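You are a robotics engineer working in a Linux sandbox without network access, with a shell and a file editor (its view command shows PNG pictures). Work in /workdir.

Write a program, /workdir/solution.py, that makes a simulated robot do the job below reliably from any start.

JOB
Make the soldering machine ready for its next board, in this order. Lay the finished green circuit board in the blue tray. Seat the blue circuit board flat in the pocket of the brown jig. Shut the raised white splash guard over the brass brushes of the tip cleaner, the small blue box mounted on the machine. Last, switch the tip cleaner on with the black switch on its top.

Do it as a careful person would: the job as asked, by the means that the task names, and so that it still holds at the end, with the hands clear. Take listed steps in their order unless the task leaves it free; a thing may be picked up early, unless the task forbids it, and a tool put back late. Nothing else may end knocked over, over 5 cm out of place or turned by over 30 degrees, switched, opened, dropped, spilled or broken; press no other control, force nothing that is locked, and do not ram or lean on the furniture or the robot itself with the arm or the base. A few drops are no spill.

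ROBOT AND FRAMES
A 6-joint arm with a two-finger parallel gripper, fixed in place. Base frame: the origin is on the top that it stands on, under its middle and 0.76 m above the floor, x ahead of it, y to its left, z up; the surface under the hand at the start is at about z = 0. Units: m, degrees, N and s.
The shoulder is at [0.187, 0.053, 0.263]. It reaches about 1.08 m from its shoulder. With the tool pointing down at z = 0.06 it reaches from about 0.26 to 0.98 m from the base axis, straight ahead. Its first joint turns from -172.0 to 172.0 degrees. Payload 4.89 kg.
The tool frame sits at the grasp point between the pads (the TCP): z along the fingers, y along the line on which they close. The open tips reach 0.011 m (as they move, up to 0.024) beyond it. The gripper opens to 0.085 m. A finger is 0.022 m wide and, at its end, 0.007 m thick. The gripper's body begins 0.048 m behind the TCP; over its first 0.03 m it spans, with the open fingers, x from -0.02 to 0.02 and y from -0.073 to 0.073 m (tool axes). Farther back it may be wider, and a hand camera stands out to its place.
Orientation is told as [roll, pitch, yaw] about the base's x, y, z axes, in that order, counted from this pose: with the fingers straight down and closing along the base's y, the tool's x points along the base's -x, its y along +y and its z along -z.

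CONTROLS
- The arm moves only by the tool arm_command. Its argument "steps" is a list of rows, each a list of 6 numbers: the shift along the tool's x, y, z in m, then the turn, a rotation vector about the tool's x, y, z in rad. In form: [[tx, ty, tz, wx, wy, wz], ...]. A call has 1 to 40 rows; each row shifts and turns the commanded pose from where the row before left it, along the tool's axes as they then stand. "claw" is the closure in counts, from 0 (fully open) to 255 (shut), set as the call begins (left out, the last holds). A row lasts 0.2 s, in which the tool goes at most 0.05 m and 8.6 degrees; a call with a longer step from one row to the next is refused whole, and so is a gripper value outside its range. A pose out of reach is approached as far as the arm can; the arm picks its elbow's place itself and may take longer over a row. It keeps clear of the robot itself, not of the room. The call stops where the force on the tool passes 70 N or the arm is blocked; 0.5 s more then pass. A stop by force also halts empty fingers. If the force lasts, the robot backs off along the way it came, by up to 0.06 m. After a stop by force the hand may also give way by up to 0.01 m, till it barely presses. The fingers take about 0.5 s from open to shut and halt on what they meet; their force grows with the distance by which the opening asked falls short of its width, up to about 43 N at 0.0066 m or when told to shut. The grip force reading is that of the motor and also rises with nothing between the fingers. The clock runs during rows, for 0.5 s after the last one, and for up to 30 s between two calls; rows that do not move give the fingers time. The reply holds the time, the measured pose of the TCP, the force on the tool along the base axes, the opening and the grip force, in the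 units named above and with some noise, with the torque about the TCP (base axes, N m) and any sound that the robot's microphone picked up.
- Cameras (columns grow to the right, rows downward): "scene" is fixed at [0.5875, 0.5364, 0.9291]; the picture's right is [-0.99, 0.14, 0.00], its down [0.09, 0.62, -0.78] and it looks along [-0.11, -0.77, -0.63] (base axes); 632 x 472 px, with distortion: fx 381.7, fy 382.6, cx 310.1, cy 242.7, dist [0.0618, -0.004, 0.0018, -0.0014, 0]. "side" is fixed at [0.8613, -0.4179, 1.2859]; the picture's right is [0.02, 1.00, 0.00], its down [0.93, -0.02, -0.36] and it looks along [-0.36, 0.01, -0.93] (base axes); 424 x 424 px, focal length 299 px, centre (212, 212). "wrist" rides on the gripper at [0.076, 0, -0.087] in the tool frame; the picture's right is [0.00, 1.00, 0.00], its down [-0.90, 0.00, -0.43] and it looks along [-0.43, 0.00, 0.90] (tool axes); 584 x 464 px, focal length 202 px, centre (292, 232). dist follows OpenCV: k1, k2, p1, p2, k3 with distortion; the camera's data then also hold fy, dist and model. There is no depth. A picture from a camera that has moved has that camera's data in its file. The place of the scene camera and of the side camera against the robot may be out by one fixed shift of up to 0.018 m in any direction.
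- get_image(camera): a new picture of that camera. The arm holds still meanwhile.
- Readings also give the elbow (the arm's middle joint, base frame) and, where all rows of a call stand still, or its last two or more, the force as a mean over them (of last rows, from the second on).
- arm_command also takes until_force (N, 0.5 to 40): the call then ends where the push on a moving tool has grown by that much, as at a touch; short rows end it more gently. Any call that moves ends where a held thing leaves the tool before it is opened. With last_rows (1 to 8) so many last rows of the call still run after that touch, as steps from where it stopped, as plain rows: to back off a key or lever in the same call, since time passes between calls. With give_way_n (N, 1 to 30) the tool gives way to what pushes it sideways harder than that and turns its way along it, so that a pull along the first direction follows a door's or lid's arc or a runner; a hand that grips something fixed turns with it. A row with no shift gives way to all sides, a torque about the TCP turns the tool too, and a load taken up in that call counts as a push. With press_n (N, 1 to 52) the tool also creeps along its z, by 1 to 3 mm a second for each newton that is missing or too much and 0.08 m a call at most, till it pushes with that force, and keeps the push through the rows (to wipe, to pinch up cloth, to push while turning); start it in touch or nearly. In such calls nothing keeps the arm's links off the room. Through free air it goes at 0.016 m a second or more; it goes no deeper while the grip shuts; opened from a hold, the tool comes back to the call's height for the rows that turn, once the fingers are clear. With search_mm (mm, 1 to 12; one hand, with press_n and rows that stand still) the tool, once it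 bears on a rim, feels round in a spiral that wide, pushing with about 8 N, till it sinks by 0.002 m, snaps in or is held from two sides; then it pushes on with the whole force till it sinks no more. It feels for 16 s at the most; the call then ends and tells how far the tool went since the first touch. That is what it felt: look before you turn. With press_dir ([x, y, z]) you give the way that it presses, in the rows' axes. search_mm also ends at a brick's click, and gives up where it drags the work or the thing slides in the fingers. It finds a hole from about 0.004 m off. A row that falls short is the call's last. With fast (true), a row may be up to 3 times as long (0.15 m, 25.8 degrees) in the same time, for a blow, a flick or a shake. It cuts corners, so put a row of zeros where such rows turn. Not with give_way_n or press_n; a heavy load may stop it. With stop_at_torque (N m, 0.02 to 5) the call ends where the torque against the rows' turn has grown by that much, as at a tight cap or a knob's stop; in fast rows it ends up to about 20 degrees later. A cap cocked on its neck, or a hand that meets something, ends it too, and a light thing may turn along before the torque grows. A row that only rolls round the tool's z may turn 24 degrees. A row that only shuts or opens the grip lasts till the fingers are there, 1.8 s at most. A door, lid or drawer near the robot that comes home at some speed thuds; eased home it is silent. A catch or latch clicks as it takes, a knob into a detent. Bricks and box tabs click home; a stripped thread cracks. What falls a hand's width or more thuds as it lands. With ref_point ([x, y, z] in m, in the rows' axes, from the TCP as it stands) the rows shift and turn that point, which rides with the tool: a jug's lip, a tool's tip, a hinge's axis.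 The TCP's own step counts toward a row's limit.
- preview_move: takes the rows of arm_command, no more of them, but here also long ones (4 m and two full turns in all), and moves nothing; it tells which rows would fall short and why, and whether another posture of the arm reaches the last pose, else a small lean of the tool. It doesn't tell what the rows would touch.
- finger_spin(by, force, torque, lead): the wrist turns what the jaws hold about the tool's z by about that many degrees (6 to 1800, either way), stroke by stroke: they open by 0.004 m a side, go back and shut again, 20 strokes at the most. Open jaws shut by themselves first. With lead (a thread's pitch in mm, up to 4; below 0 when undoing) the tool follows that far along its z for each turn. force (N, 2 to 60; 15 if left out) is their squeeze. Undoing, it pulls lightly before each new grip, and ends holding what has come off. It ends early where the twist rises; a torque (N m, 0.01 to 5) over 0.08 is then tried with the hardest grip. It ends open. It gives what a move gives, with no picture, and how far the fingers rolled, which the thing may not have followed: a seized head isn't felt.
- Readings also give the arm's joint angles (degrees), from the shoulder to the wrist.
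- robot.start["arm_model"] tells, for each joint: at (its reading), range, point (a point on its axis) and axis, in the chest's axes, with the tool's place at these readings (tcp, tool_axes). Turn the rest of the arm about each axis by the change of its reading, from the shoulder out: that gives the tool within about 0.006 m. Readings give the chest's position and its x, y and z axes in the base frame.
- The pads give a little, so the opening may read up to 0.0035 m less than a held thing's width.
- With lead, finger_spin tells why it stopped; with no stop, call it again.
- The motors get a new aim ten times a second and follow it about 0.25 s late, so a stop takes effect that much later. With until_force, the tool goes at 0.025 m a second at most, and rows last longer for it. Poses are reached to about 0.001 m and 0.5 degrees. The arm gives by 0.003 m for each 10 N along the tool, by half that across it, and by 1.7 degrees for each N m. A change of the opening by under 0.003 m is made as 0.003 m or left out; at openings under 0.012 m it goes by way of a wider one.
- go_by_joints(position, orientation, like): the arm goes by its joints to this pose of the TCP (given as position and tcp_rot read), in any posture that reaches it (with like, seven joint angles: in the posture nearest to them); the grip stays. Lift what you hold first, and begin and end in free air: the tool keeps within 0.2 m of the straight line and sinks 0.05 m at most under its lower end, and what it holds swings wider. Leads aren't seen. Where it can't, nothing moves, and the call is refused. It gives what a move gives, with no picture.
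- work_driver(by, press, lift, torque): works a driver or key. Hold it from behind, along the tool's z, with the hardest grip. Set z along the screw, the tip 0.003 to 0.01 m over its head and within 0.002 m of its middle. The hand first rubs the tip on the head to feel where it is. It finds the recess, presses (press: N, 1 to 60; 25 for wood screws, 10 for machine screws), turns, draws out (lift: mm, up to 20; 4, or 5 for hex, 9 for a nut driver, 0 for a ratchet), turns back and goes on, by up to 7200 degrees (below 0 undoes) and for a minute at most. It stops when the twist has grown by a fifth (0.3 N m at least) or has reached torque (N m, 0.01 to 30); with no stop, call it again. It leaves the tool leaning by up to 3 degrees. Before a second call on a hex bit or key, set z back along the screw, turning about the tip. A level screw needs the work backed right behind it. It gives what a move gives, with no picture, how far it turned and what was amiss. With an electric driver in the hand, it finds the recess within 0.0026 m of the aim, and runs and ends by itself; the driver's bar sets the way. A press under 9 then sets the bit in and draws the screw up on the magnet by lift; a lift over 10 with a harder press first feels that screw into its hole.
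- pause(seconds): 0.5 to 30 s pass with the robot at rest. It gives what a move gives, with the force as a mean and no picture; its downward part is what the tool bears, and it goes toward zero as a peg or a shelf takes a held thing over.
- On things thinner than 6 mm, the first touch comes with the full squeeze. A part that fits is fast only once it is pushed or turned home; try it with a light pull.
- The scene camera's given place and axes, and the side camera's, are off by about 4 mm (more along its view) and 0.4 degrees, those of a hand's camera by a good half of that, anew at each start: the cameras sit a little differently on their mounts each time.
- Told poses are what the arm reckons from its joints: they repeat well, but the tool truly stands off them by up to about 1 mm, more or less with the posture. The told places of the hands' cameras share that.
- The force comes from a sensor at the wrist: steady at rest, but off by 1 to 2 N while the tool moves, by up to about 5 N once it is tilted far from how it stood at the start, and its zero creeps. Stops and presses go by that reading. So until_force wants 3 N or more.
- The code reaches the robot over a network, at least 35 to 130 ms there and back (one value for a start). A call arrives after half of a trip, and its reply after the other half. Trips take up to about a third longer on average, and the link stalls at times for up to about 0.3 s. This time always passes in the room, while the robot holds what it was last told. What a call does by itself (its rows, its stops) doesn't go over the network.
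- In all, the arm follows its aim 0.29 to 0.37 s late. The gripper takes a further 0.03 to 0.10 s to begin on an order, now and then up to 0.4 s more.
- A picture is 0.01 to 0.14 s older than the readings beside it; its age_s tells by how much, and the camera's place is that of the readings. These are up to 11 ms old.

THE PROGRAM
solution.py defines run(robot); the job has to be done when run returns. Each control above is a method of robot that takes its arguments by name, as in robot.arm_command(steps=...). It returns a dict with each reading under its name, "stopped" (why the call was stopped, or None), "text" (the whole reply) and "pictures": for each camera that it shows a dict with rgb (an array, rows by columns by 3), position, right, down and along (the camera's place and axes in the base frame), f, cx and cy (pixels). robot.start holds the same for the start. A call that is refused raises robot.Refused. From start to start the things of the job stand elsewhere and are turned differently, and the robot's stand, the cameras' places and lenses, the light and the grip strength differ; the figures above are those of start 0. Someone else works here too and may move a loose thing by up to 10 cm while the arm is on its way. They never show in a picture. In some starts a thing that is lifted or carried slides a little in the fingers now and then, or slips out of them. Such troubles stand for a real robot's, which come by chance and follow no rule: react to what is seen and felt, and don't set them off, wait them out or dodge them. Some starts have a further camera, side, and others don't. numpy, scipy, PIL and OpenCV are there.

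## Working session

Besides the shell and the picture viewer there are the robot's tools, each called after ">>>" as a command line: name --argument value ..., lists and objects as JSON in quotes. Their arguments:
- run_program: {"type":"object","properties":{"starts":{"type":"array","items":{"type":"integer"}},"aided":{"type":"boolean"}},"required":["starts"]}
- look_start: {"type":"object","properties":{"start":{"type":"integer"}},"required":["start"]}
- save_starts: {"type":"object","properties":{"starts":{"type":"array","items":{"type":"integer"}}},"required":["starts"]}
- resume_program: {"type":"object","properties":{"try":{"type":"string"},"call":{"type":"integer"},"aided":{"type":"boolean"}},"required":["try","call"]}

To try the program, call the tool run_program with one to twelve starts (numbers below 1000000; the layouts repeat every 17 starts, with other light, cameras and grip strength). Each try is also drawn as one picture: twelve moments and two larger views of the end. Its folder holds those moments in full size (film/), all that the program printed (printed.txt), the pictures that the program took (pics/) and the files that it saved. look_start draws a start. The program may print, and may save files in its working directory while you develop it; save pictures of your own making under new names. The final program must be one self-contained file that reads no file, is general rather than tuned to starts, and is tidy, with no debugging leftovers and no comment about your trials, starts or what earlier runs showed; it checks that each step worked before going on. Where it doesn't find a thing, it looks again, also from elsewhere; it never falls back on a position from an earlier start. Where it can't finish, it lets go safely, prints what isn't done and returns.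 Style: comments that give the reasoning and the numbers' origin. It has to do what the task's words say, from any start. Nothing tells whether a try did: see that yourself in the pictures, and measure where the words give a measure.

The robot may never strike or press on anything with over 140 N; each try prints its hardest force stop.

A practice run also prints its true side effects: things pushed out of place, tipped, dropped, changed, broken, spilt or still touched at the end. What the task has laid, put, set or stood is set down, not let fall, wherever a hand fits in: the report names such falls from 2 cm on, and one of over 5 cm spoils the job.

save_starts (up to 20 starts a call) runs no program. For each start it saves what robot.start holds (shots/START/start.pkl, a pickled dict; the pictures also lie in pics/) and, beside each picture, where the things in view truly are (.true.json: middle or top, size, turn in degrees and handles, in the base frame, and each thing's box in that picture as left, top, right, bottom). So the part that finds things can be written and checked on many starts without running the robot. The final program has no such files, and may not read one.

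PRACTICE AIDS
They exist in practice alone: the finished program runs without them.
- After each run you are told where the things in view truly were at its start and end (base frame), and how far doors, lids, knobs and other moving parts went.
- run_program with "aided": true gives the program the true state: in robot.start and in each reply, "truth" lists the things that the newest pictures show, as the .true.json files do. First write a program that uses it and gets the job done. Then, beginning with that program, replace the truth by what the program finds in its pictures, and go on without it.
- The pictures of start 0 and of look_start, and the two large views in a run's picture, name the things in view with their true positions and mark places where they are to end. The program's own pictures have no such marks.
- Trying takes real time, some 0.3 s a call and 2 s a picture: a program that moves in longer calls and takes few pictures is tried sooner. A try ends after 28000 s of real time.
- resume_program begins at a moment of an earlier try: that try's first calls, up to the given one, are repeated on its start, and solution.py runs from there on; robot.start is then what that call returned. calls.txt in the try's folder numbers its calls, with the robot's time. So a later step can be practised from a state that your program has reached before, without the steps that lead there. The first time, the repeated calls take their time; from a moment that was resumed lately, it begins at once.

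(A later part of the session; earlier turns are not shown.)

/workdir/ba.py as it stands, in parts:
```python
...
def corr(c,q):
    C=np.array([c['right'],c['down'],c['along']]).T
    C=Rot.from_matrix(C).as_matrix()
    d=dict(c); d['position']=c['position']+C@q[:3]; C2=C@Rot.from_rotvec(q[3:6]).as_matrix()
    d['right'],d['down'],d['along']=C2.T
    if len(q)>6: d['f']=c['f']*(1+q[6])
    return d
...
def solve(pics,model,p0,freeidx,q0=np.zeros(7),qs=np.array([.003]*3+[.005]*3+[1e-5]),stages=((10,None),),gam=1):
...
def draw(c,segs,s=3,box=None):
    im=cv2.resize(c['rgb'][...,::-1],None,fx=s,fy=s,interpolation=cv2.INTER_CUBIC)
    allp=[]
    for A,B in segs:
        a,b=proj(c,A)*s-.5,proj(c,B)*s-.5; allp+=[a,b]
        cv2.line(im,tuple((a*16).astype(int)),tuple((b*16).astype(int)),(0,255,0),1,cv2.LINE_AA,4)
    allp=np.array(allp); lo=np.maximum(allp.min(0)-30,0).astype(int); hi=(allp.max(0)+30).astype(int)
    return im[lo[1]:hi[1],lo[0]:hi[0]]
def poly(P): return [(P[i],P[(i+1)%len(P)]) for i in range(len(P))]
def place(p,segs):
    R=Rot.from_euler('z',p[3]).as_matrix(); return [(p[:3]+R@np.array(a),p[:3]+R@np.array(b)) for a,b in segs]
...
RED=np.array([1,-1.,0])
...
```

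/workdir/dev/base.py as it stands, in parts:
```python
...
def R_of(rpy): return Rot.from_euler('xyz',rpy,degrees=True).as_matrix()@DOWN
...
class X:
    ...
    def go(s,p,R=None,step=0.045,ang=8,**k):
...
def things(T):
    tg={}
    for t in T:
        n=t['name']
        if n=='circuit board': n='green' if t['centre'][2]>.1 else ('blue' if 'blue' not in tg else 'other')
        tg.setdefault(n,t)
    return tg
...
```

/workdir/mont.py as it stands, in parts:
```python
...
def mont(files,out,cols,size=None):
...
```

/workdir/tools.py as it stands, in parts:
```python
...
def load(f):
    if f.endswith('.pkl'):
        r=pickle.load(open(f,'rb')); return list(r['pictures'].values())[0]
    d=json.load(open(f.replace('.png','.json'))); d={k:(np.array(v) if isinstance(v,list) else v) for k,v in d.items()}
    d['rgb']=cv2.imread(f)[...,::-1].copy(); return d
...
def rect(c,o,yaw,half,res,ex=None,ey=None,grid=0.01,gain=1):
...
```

View /workdir/v/a.png

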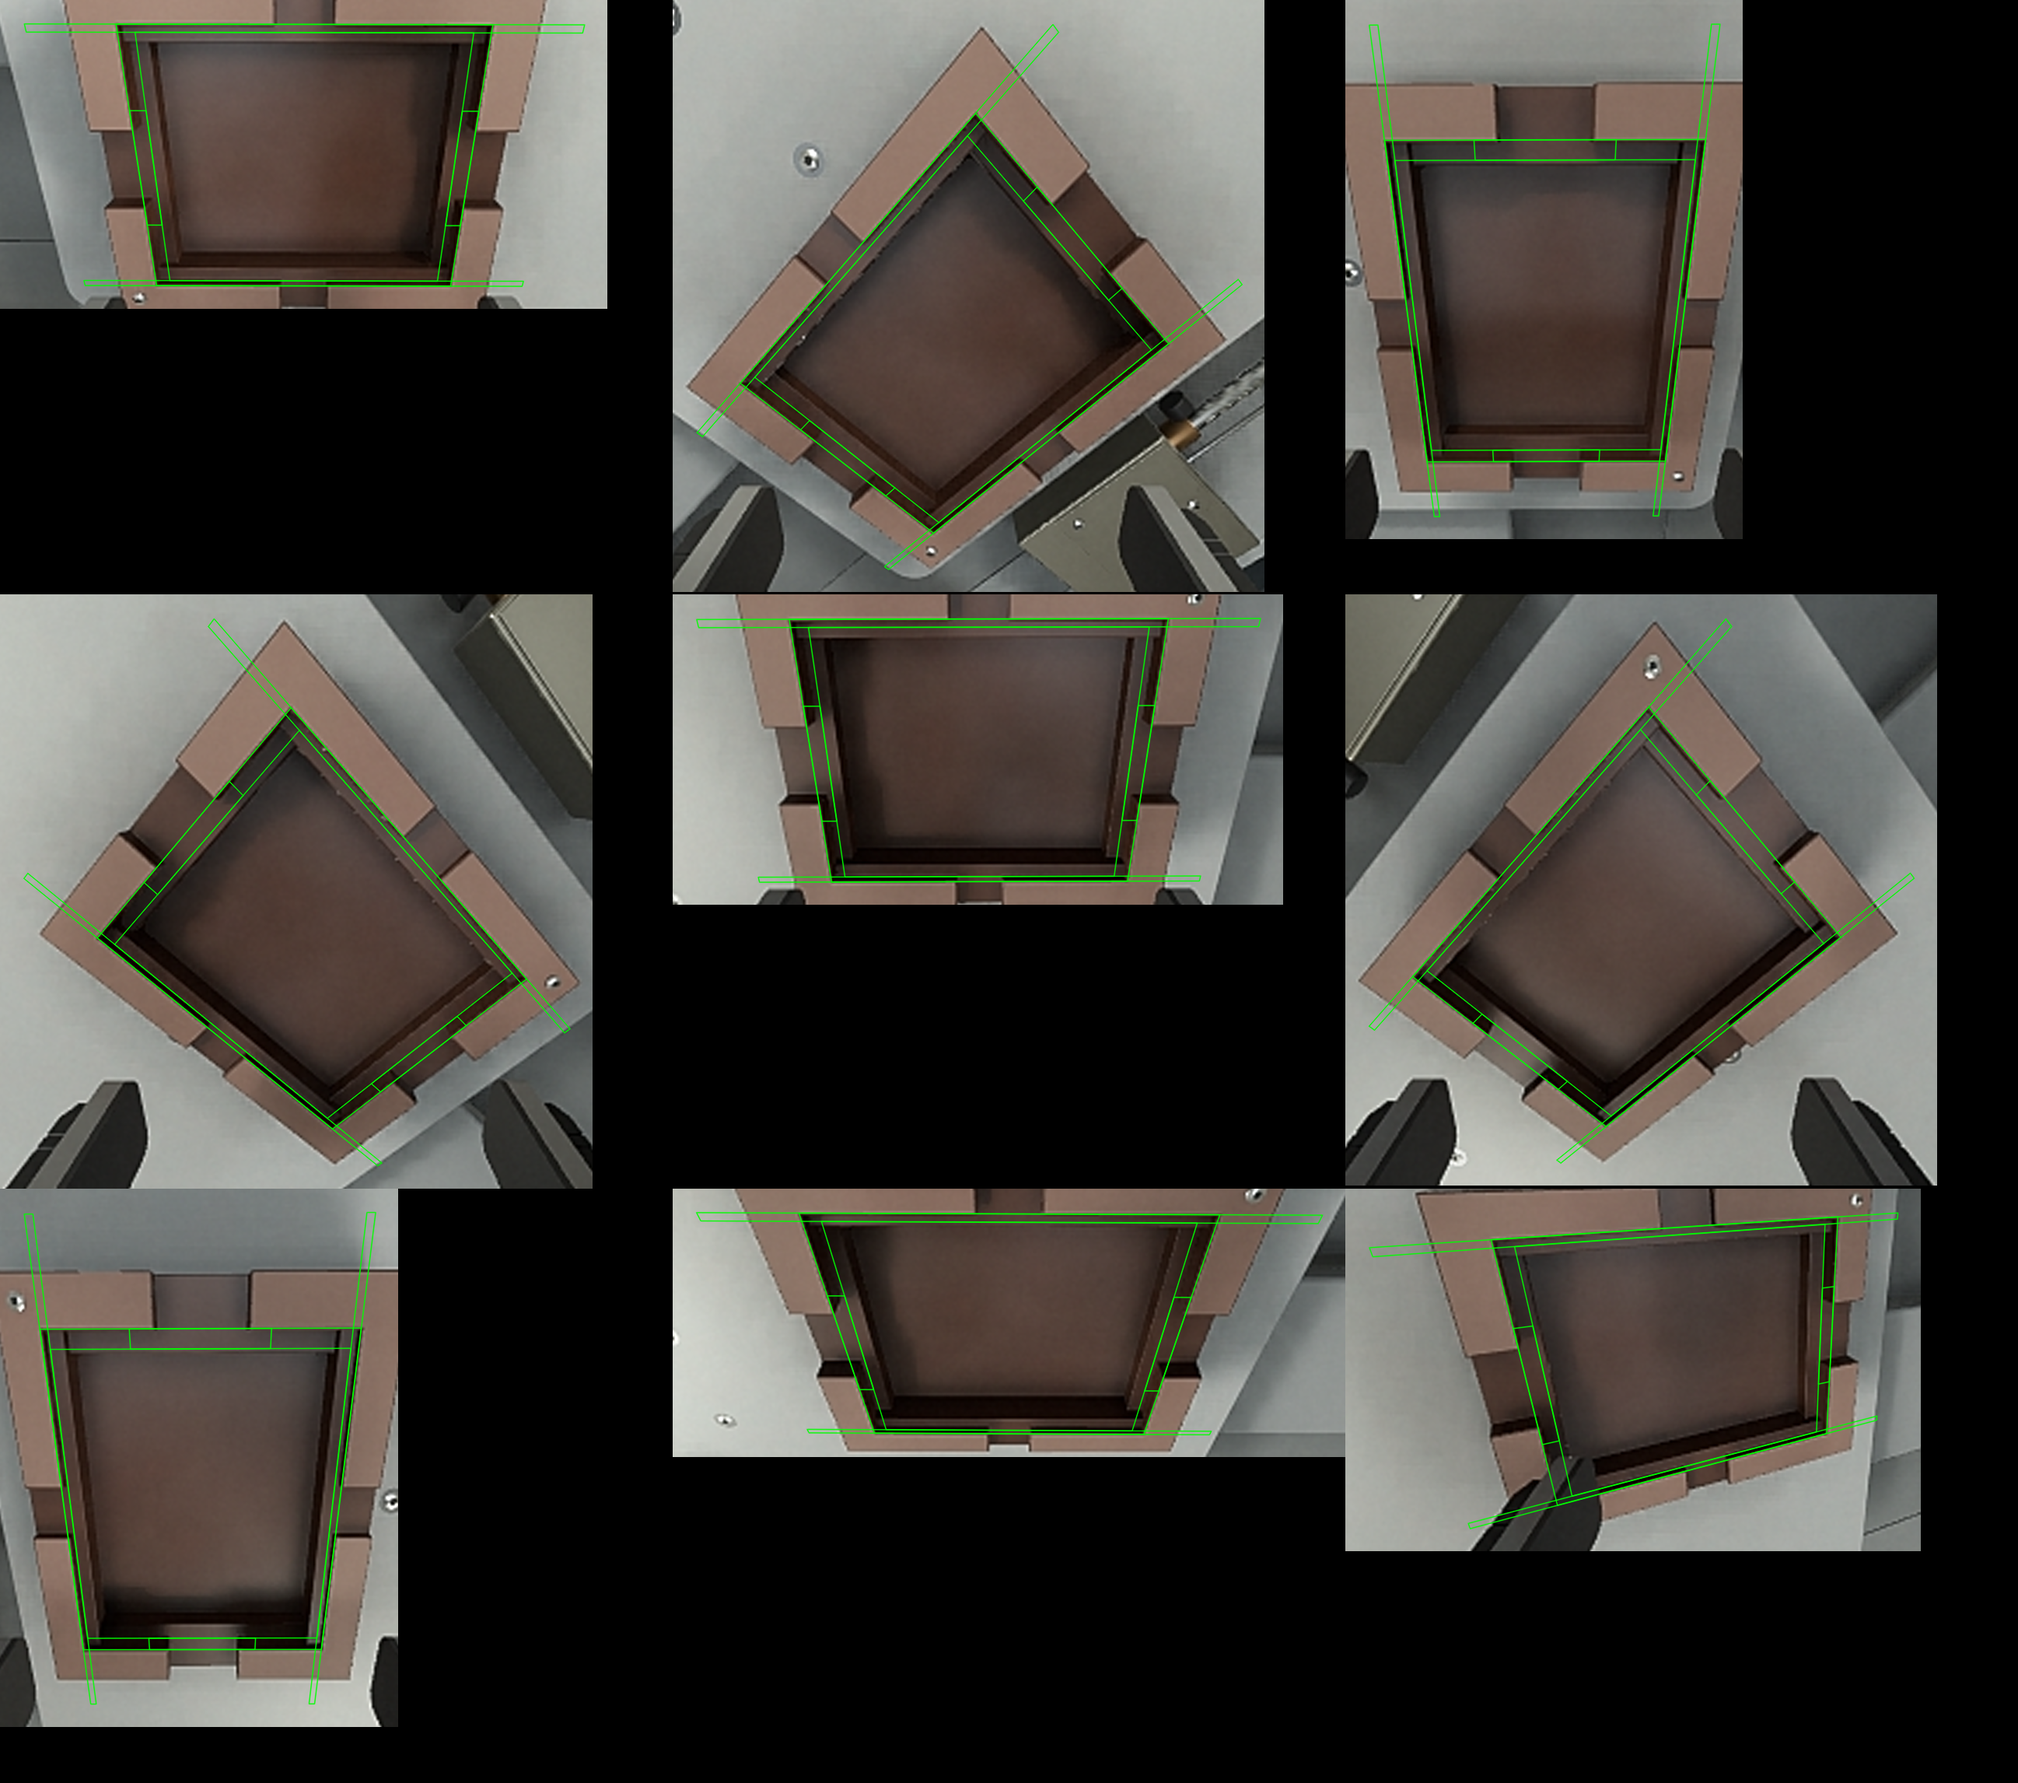

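```bash
cd /workdir; sed -i 's/-RED/RED/g; s/draw(corr(c,q),jig(p)) for c in pics\[:9\]\],.v\/a.png.,3/draw(corr(c,q),jig(p),2) for c in pics[:6]],"v\/a.png",3/' ba.py; python3 ba.py
```

```text
n 3457 mad px 0.17
[ 0.66806  0.1259   0.21216 -0.77847  0.04712  0.05663  0.03718  0.04505  0.01135  0.0074 ] -44.60283734066788 [-0.32315 -0.16177  3.53756  3.01801  3.9861  -4.52078 10.60303]
n 1485 mad px 0.143
[ 0.46594 -0.6101   0.20811  0.00099  0.04733  0.05681  0.03722  0.04513  0.01128  0.00748] 0.05656538080304752 [-2.85541 -3.74509  0.90071 -1.15399  3.89496  2.43279 -0.00025]
n 3465 mad px 0.171
[ 0.66807  0.12588  0.21197 -0.77863  0.04734  0.05693  0.03745  0.04542  0.01149  0.00747] -44.61249154880452 [-0.37364 -0.17021  3.30921  3.46487  4.25268 -4.27945  7.56313]
n 1481 mad px 0.146
[ 0.46587 -0.61014  0.20253  0.00071  0.04726  0.05675  0.03731  0.04532  0.0114   0.00752] 0.04054060261848405 [-2.87302 -6.27395  6.02125 -1.3124   3.75361  2.39672 -0.00015]
```

View /workdir/v/a.png

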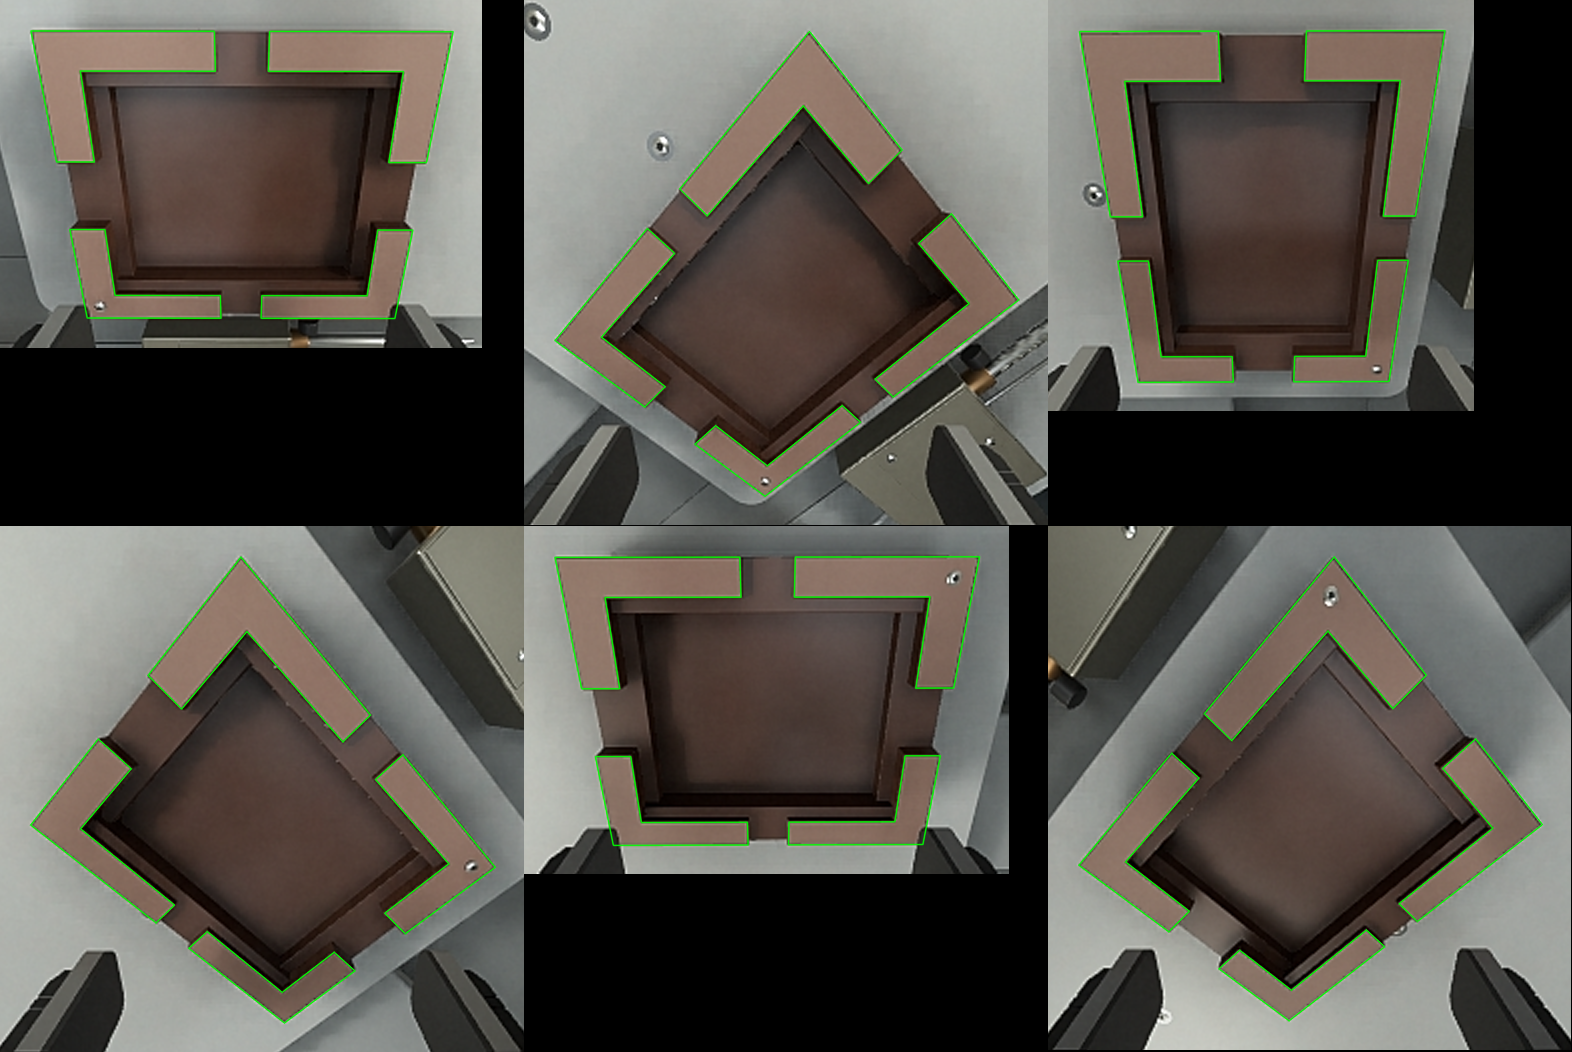

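```bash
cd /workdir; cat > m2.py <<'E'
from ba import *
np.set_printoptions(precision=5,suppress=True,linewidth=150)
q=np.load('q12.npy'); tight=np.array([1e-6]*7)
pics=[load(f'runs/003_start12/j{k}.pkl') for k in range(11)]
J=[0.66806,0.1259,0.21216,-0.77847]
def rectp(a,b,z=0): return poly([(a,b,z),(-a,b,z),(-a,-b,z),(a,-b,z)])
def ledge(p): return place(np.r_[J[:2],p[0],J[3]],rectp(p[1],p[2]))
def notch(p): return place(np.r_[J[:2],p[0],J[3]],[((p[1],-.006,0),(p[1],.006,0)),((-p[1],.006,0),(-p[1],-.006,0)),((.01,p[2],0),(-.01,p[2],0)),((-.01,-p[2],0),(.01,-p[2],0))])
out=[]
p,_,_=solve(pics,notch,[.207,.0472,.0567],[0],q,tight,((3,RED),(2,RED),(1.5,None))); print('notch',p)
p,_,_=solve(pics,ledge,[p[0],.0335,.0415],[0,1,2],q,tight,((3,np.ones(3)),(2,np.ones(3)),(1.5,None))); print('ledge',p)
out+=[draw(corr(c,q),ledge(p),4) for c in (pics[0],pics[7],pics[10])]
# cleaner
pics=[load(f'runs/003_start12/c{k}.pkl') for k in range(9)]
BL=np.array([-.5,-.5,1])
M=Rot.from_euler('z',135,degrees=True).as_matrix()
c0=np.array([.67,.125,0])+M@(np.array([.65,-.787,.25])-[.465,-.612,0])
top=lambda p: place(p,rectp(p[4],p[5]))
p,_,_=solve(pics,top,[*c0,np.radians(135),.035,.042],range(6),q,tight,((12,BL),(6,BL),(3,BL),(1.5,None))); print('cleaner',p,np.degrees(p[3]))
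Mj=Rot.from_euler('z',J[3]+np.pi).as_matrix(); print('rel to jig',Mj.T@(p[:3]-J[:3]))
np.save('cl12.npy',p)
out+=[draw(corr(c,q),top(p),3) for c in (pics[1],pics[3],pics[8])]
mont(out,'v/a.png',3)
ims=[rect(corr(pics[k],q),[*p[:2],.2555],np.degrees(p[3]),.1,.0003) for k in (1,2,3,4)]
mont(ims,'v/b.png',2)
# board
pics=[load(f'runs/003_start12/{k}.pkl') for k in ('b0','b1','g0')]
p,_,_=solve(pics,top,[.226,-.358,.01,np.radians(-148),.036,.044],range(6),q,tight,((8,BL),(4,BL),(3,BL),(1.5,BL))); print('board',p,np.degrees(p[3]))
E
python3 m2.py
```

```text
n 249 mad px 0.259
notch [0.20486 0.0472  0.0567 ]
n 523 mad px 0.277
ledge [0.20436 0.03538 0.04144]
n 1005 mad px 0.311
cleaner [0.65792 0.37929 0.25175 2.36544 0.03935 0.04736] 135.52996104641593
rel to jig [ 0.18515 -0.17329  0.03959]
n 279 mad px 0.135
board [ 0.22506 -0.35746  0.00889 -2.5759   0.03632  0.04436] -147.58795324757705
```

View /workdir/v/a.png

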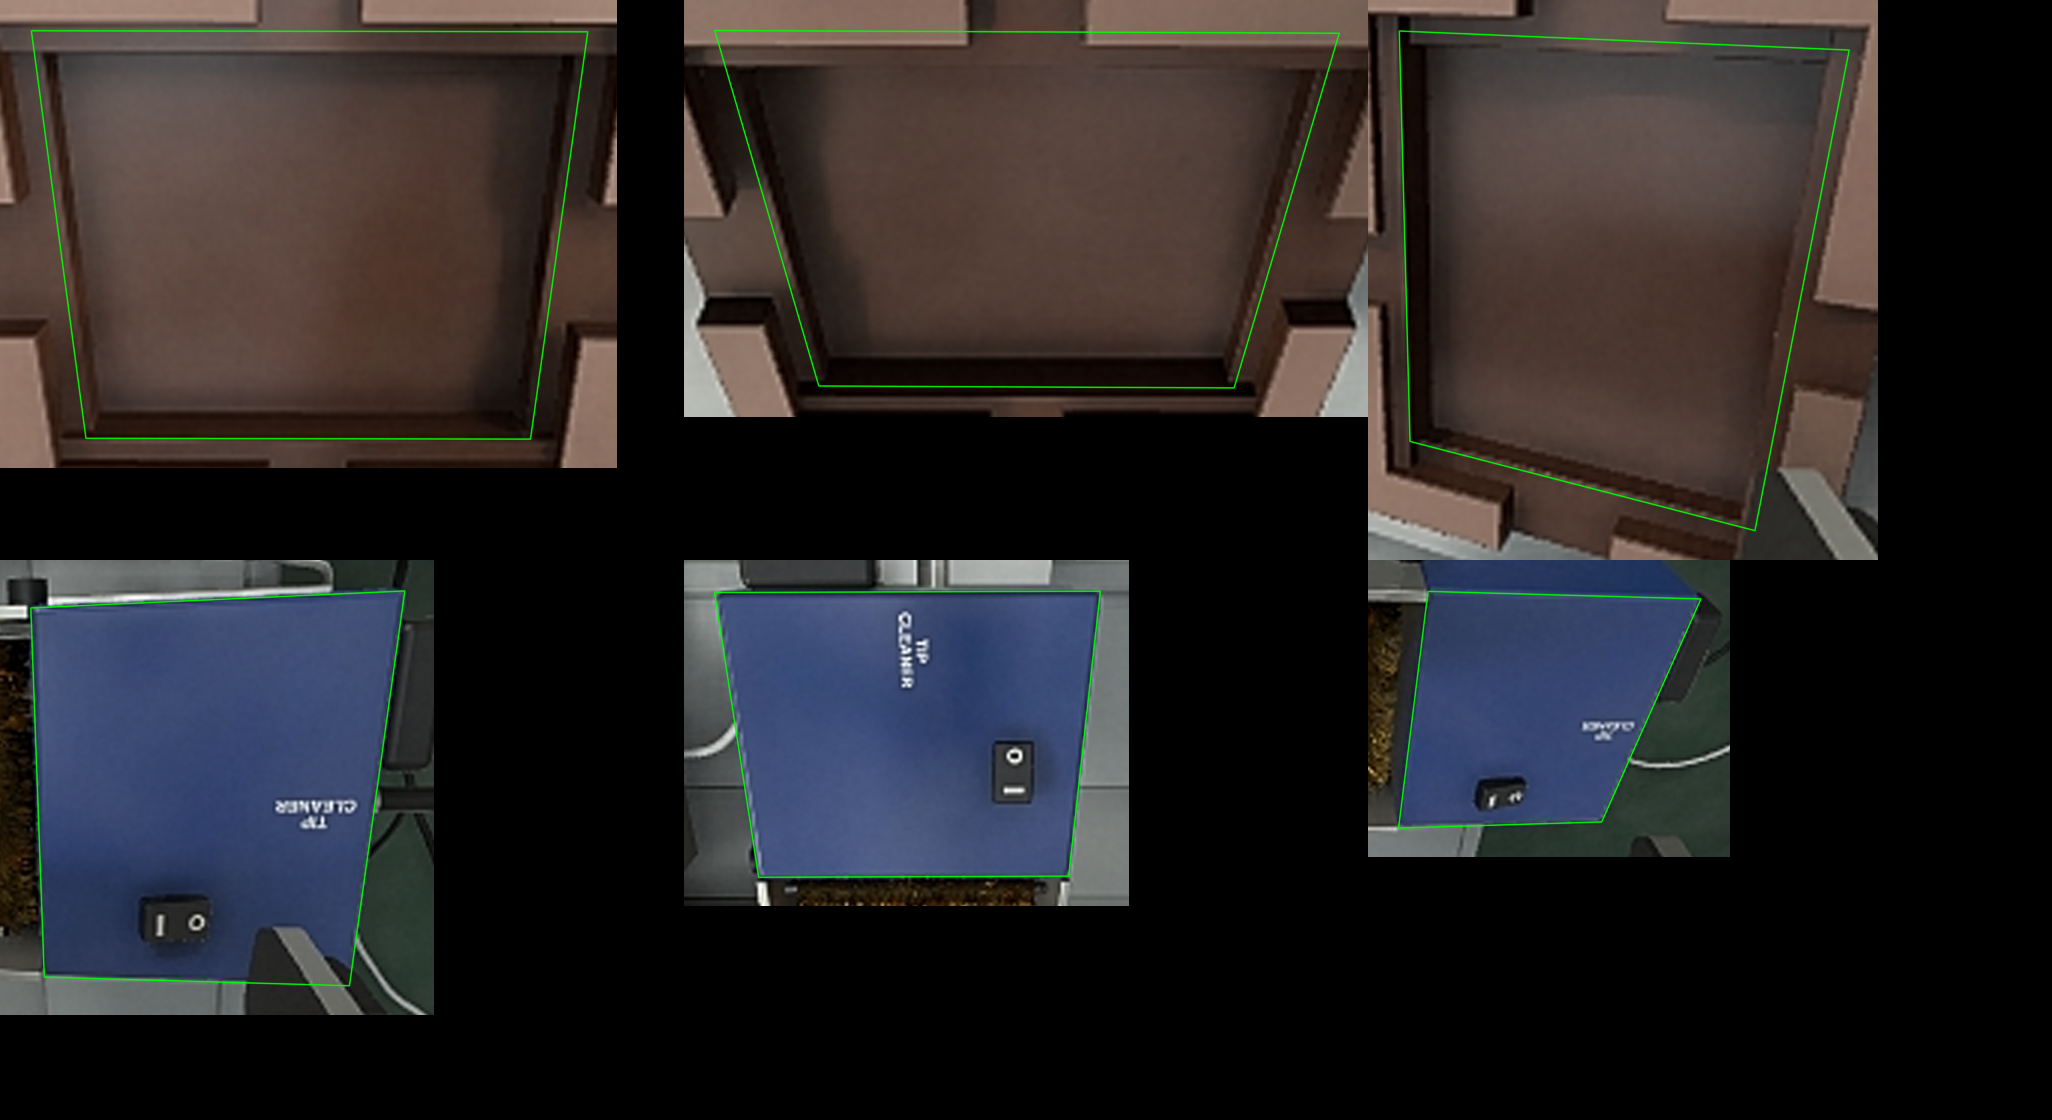

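View /workdir/v/b.png

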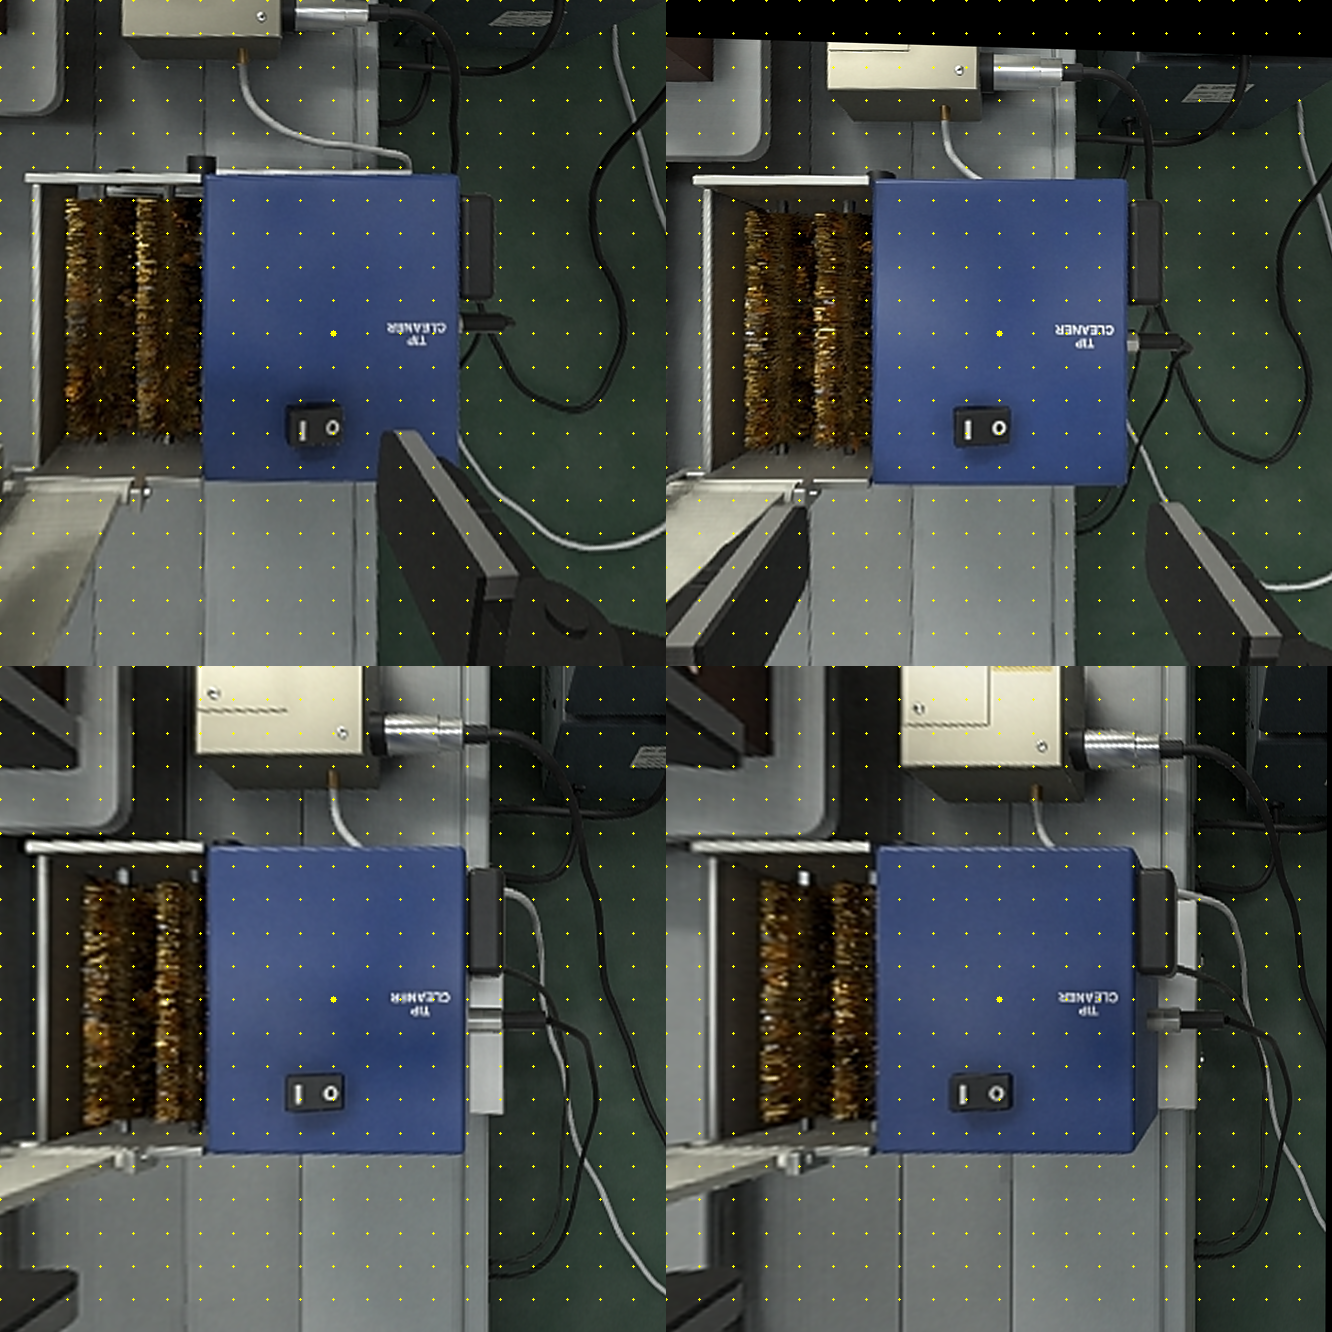

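```bash
cd /workdir; cat > dev/e3.py <<'E'
def run(robot):
    x=X(robot)
    tg=things(robot.start['truth']); j=np.array(tg['jig pocket']['top'])
    R=R_of([0,0,0]); p=j+[0,0,.08]
    x.go(p+[0,0,.1],R); x.go(p,R)
    cum=np.zeros(6); p0=x.p
    def st(tag,rows,**k):
        x.last=robot.arm_command(steps=rows,**k); cum[:]+=np.sum(rows,0)
        print(tag,'cmd',np.round(cum[:3]*[-1e3,1e3,-1e3],2),np.round(np.degrees(cum[3:])*[-1,1,-1],2),'meas',np.round((x.p-p0)*1e3,1),x.last['tcp_rot'],x.last['joint angles'],x.last['t'])
    for i in range(14): st('x',[[.0002,0,0,0,0,0]])
    for i in range(8): st('-x',[[-.0002,0,0,0,0,0]])
    for i in range(10): st('y',[[0,.0003,0,0,0,0]])
    for i in range(8): st('yaw',[[0,0,0,0,0,.002]])
    for i in range(6): st('pitch',[[0,0,0,0,.002,0]])
    for i in range(6): st('z',[[0,0,.0005,0,0,0]])
    for i in range(4):
        st('up',[[0,0,-.01,0,0,0]]*2); st('dn',[[0,0,.002,0,0,0]]*10)
    for i in range(3):
        st('up',[[0,0,-.01,0,0,0]]*2); st('dnF',[[0,0,.002,0,0,0]]*10,until_force=4)
    for i in range(4):
        st('outback',[[.004,.004,0,0,0,0],[-.004,-.004,0,0,0,0]])
    for i in range(4):
        st('outback slow',[[.004,.004,0,0,0,0]]+[[-.001,-.001,0,0,0,0]]*4+[[0]*6]*2)
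E
cat dev/base.py dev/e3.py > solution.py
```

```text
(no output)
```

>>> run_program --starts '[0]' --aided true

```text
start 0: the program ran to its end; ended at 91 s after 76 calls; force stops 0; side effects: none; picture: runs/004_start0/film.png
truly, at the start (base frame, m): circuit board middle [0.475, -0.456, 0.186], turned -94.0 degrees; blue board tray top [0.3, -0.178, 0.003], turned -180.0 degrees; circuit board middle [0.719, 0.035, 0.006], turned 75.0 degrees; jig pocket top [0.465, -0.612, 0.2], turned -180.0 degrees; splash guard middle [0.564, -0.829, 0.295], turned to 90.0 degrees (shut 0.0, open 105.0); tip cleaner switch middle [0.645, -0.812, 0.254], turned to -12.0 degrees (shut -12.0, open 12.0)
truly, at the end (base frame, m): circuit board middle [0.475, -0.456, 0.186], turned -94.0 degrees; blue board tray top [0.3, -0.178, 0.003], turned -180.0 degrees; circuit board middle [0.719, 0.035, 0.006], turned 75.0 degrees; jig pocket top [0.465, -0.612, 0.2], turned -180.0 degrees; splash guard middle [0.564, -0.829, 0.295], turned to 90.0 degrees (shut 0.0, open 105.0); board jig middle [0.465, -0.612, 0.196], turned -180.0 degrees; sliding table middle [0.4, -0.553, 0.169], slid to 0.0 (shut 0.0, open 0.38); soldering iron middle [0.629, -0.574, 0.145], turned 180.0 degrees; right brass roller brush middle [0.574, -0.784, 0.233], turned to 0.0 degrees (shut 0.0, open 360.0); left brass roller brush middle [0.598, -0.784, 0.233], turned to 0.0 degrees (shut 0.0, open 360.0); dross tray middle [0.579, -0.784, 0.202], turned -180.0 degrees; station cord middle [0.769, -0.652, 0.086]; soldering station middle [0.812, -0.517, 0.169], turned 180.0 degrees; soldering station switch middle [0.763, -0.389, 0.204], turned to -12.0 degrees (shut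 -12.0, open 12.0); cleaner signal lead middle [0.736, -0.853, 0.097]; feed controller middle [0.812, -0.509, 0.056], turned -180.0 degrees
truly, parts that move: splash guard turns from 0 (shut) to 105 (open) degrees: 90 at the start, 90 to 90 on the way, 90 at the end; tip cleaner switch turns from -12 (shut) to 12 (open) degrees: -12 at the start, -12 to -12 on the way, -12 at the end; sliding table slides from 0 (shut) to 380 (open) mm: 0 at the start, 0 to 0 on the way, 0 at the end; right brass roller brush turns from 0 (shut) to 360 (open) degrees: 0 at the start, 0 to 0 on the way, 0 at the end; left brass roller brush turns from 0 (shut) to 360 (open) degrees: 0 at the start, 0 to 0 on the way, 0 at the end; soldering station switch turns from -12 (shut) to 12 (open) degrees: -12 at the start, -12 to -12 on the way, -12 at the end
.9, 34.3, 0.0, 69.7, 103.7, 90.5, -66.0] 59.3
up cmd [-1.2  3.  17. ] [-0.    0.69 -0.92] meas [-0.6  2.9 17.5] [0.0, 0.5, -0.9] [-66.8, 33.7, 0.0, 67.6, 101.0, 90.5, -65.9] 60.4
dn cmd [-1.2  3.  -3. ] [-0.    0.69 -0.92] meas [-0.9  2.7 -2.7] [0.0, 0.5, -0.9] [-66.8, 34.3, 0.0, 69.6, 103.6, 90.5, -65.9] 63.1
up cmd [-1.2  3.  17. ] [-0.    0.69 -0.92] meas [-1.  3. 17.] [0.0, 0.5, -0.9] [-66.8, 33.6, 0.0, 67.7, 101.1, 90.5, -65.9] 64.2
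dn cmd [-1.2  3.  -3. ] [-0.    0.69 -0.92] meas [-0.8  2.8 -3.3] [0.0, 0.5, -0.9] [-66.9, 34.3, 0.0, 69.6, 103.7, 90.5, -65.9] 66.9
up cmd [-1.2  3.  17. ] [-0.    0.69 -0.92] meas [-1.   3.  16.8] [0.0, 0.5, -0.9] [-66.9, 33.7, 0.0, 67.7, 101.1, 90.5, -65.9] 68.0
dnF cmd [-1.2  3.  -3. ] [-0.    0.69 -0.92] meas [-1.   3.  -2.5] [0.0, 0.5, -0.9] [-66.9, 34.3, 0.0, 69.6, 103.6, 90.5, -65.9] 70.8
up cmd [-1.2  3.  17. ] [-0.    0.69 -0.92] meas [-1.1  3.1 17.1] [0.0, 0.5, -0.9] [-66.9, 33.6, 0.0, 67.7, 101.1, 90.5, -65.9] 71.9
dnF cmd [-1.2  3.  -3. ] [-0.    0.69 -0.92] meas [-1.2  2.7 -3.1] [0.0, 0.5, -0.9] [-66.9, 34.3, 0.0, 69.6, 103.7, 90.5, -65.9] 74.6
up cmd [-1.2  3.  17. ] [-0.    0.69 -0.92] meas [-1.2  3.  16.9] [0.0, 0.5, -0.9] [-66.9, 33.6, 0.0, 67.7, 101.1, 90.5, -65.9] 75.7
dnF cmd [-1.2  3.  -3. ] [-0.    0.69 -0.92] meas [-1.4  2.6 -3.3] [0.0, 0.5, -0.9] [-66.9, 34.3, 0.0, 69.6, 103.7, 90.5, -65.9] 78.4
outback cmd [-1.2  3.  -3. ] [-0.    0.69 -0.92] meas [-1.   3.4 -3. ] [0.0, 0.5, -0.9] [-66.8, 34.2, 0.0, 69.7, 103.7, 90.5, -65.9] 79.5
outback cmd [-1.2  3.  -3. ] [-0.    0.69 -0.92] meas [-1.3  3.4 -3. ] [0.0, 0.5, -0.9] [-66.9, 34.2, 0.0, 69.8, 103.7, 90.5, -65.9] 80.6
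outback cmd [-1.2  3.  -3. ] [-0.    0.69 -0.92] meas [-1.1  3.  -2.9] [0.1, 0.5, -0.9] [-66.9, 34.3, 0.0, 69.6, 103.7, 90.5, -65.9] 81.7
outback cmd [-1.2  3.  -3. ] [-0.    0.69 -0.92] meas [-1.2  3.4 -3.2] [0.1, 0.5, -0.9] [-66.9, 34.2, 0.0, 69.7, 103.7, 90.5, -65.9] 82.8
outback slow cmd [-1.2  3.  -3. ] [-0.    0.69 -0.92] meas [-1.   3.1 -3.2] [0.0, 0.5, -0.9] [-66.9, 34.3, 0.0, 69.7, 103.7, 90.5, -65.9] 84.9
outback slow cmd [-1.2  3.  -3. ] [-0.    0.69 -0.92] meas [-1.2  3.  -2.8] [0.0, 0.5, -0.9] [-66.9, 34.2, 0.0, 69.7, 103.7, 90.5, -65.9] 87.0
outback slow cmd [-1.2  3.  -3. ] [-0.    0.69 -0.92] meas [-1.   2.9 -3.5] [0.0, 0.5, -0.9] [-66.9, 34.3, 0.0, 69.7, 103.7, 90.5, -65.9] 89.1
outback slow cmd [-1.2  3.  -3. ] [-0.    0.69 -0.92] meas [-0.8  3.6 -3.2] [0.0, 0.5, -0.9] [-66.8, 34.2, 0.0, 69.8, 103.7, 90.5, -65.9] 91.2
```

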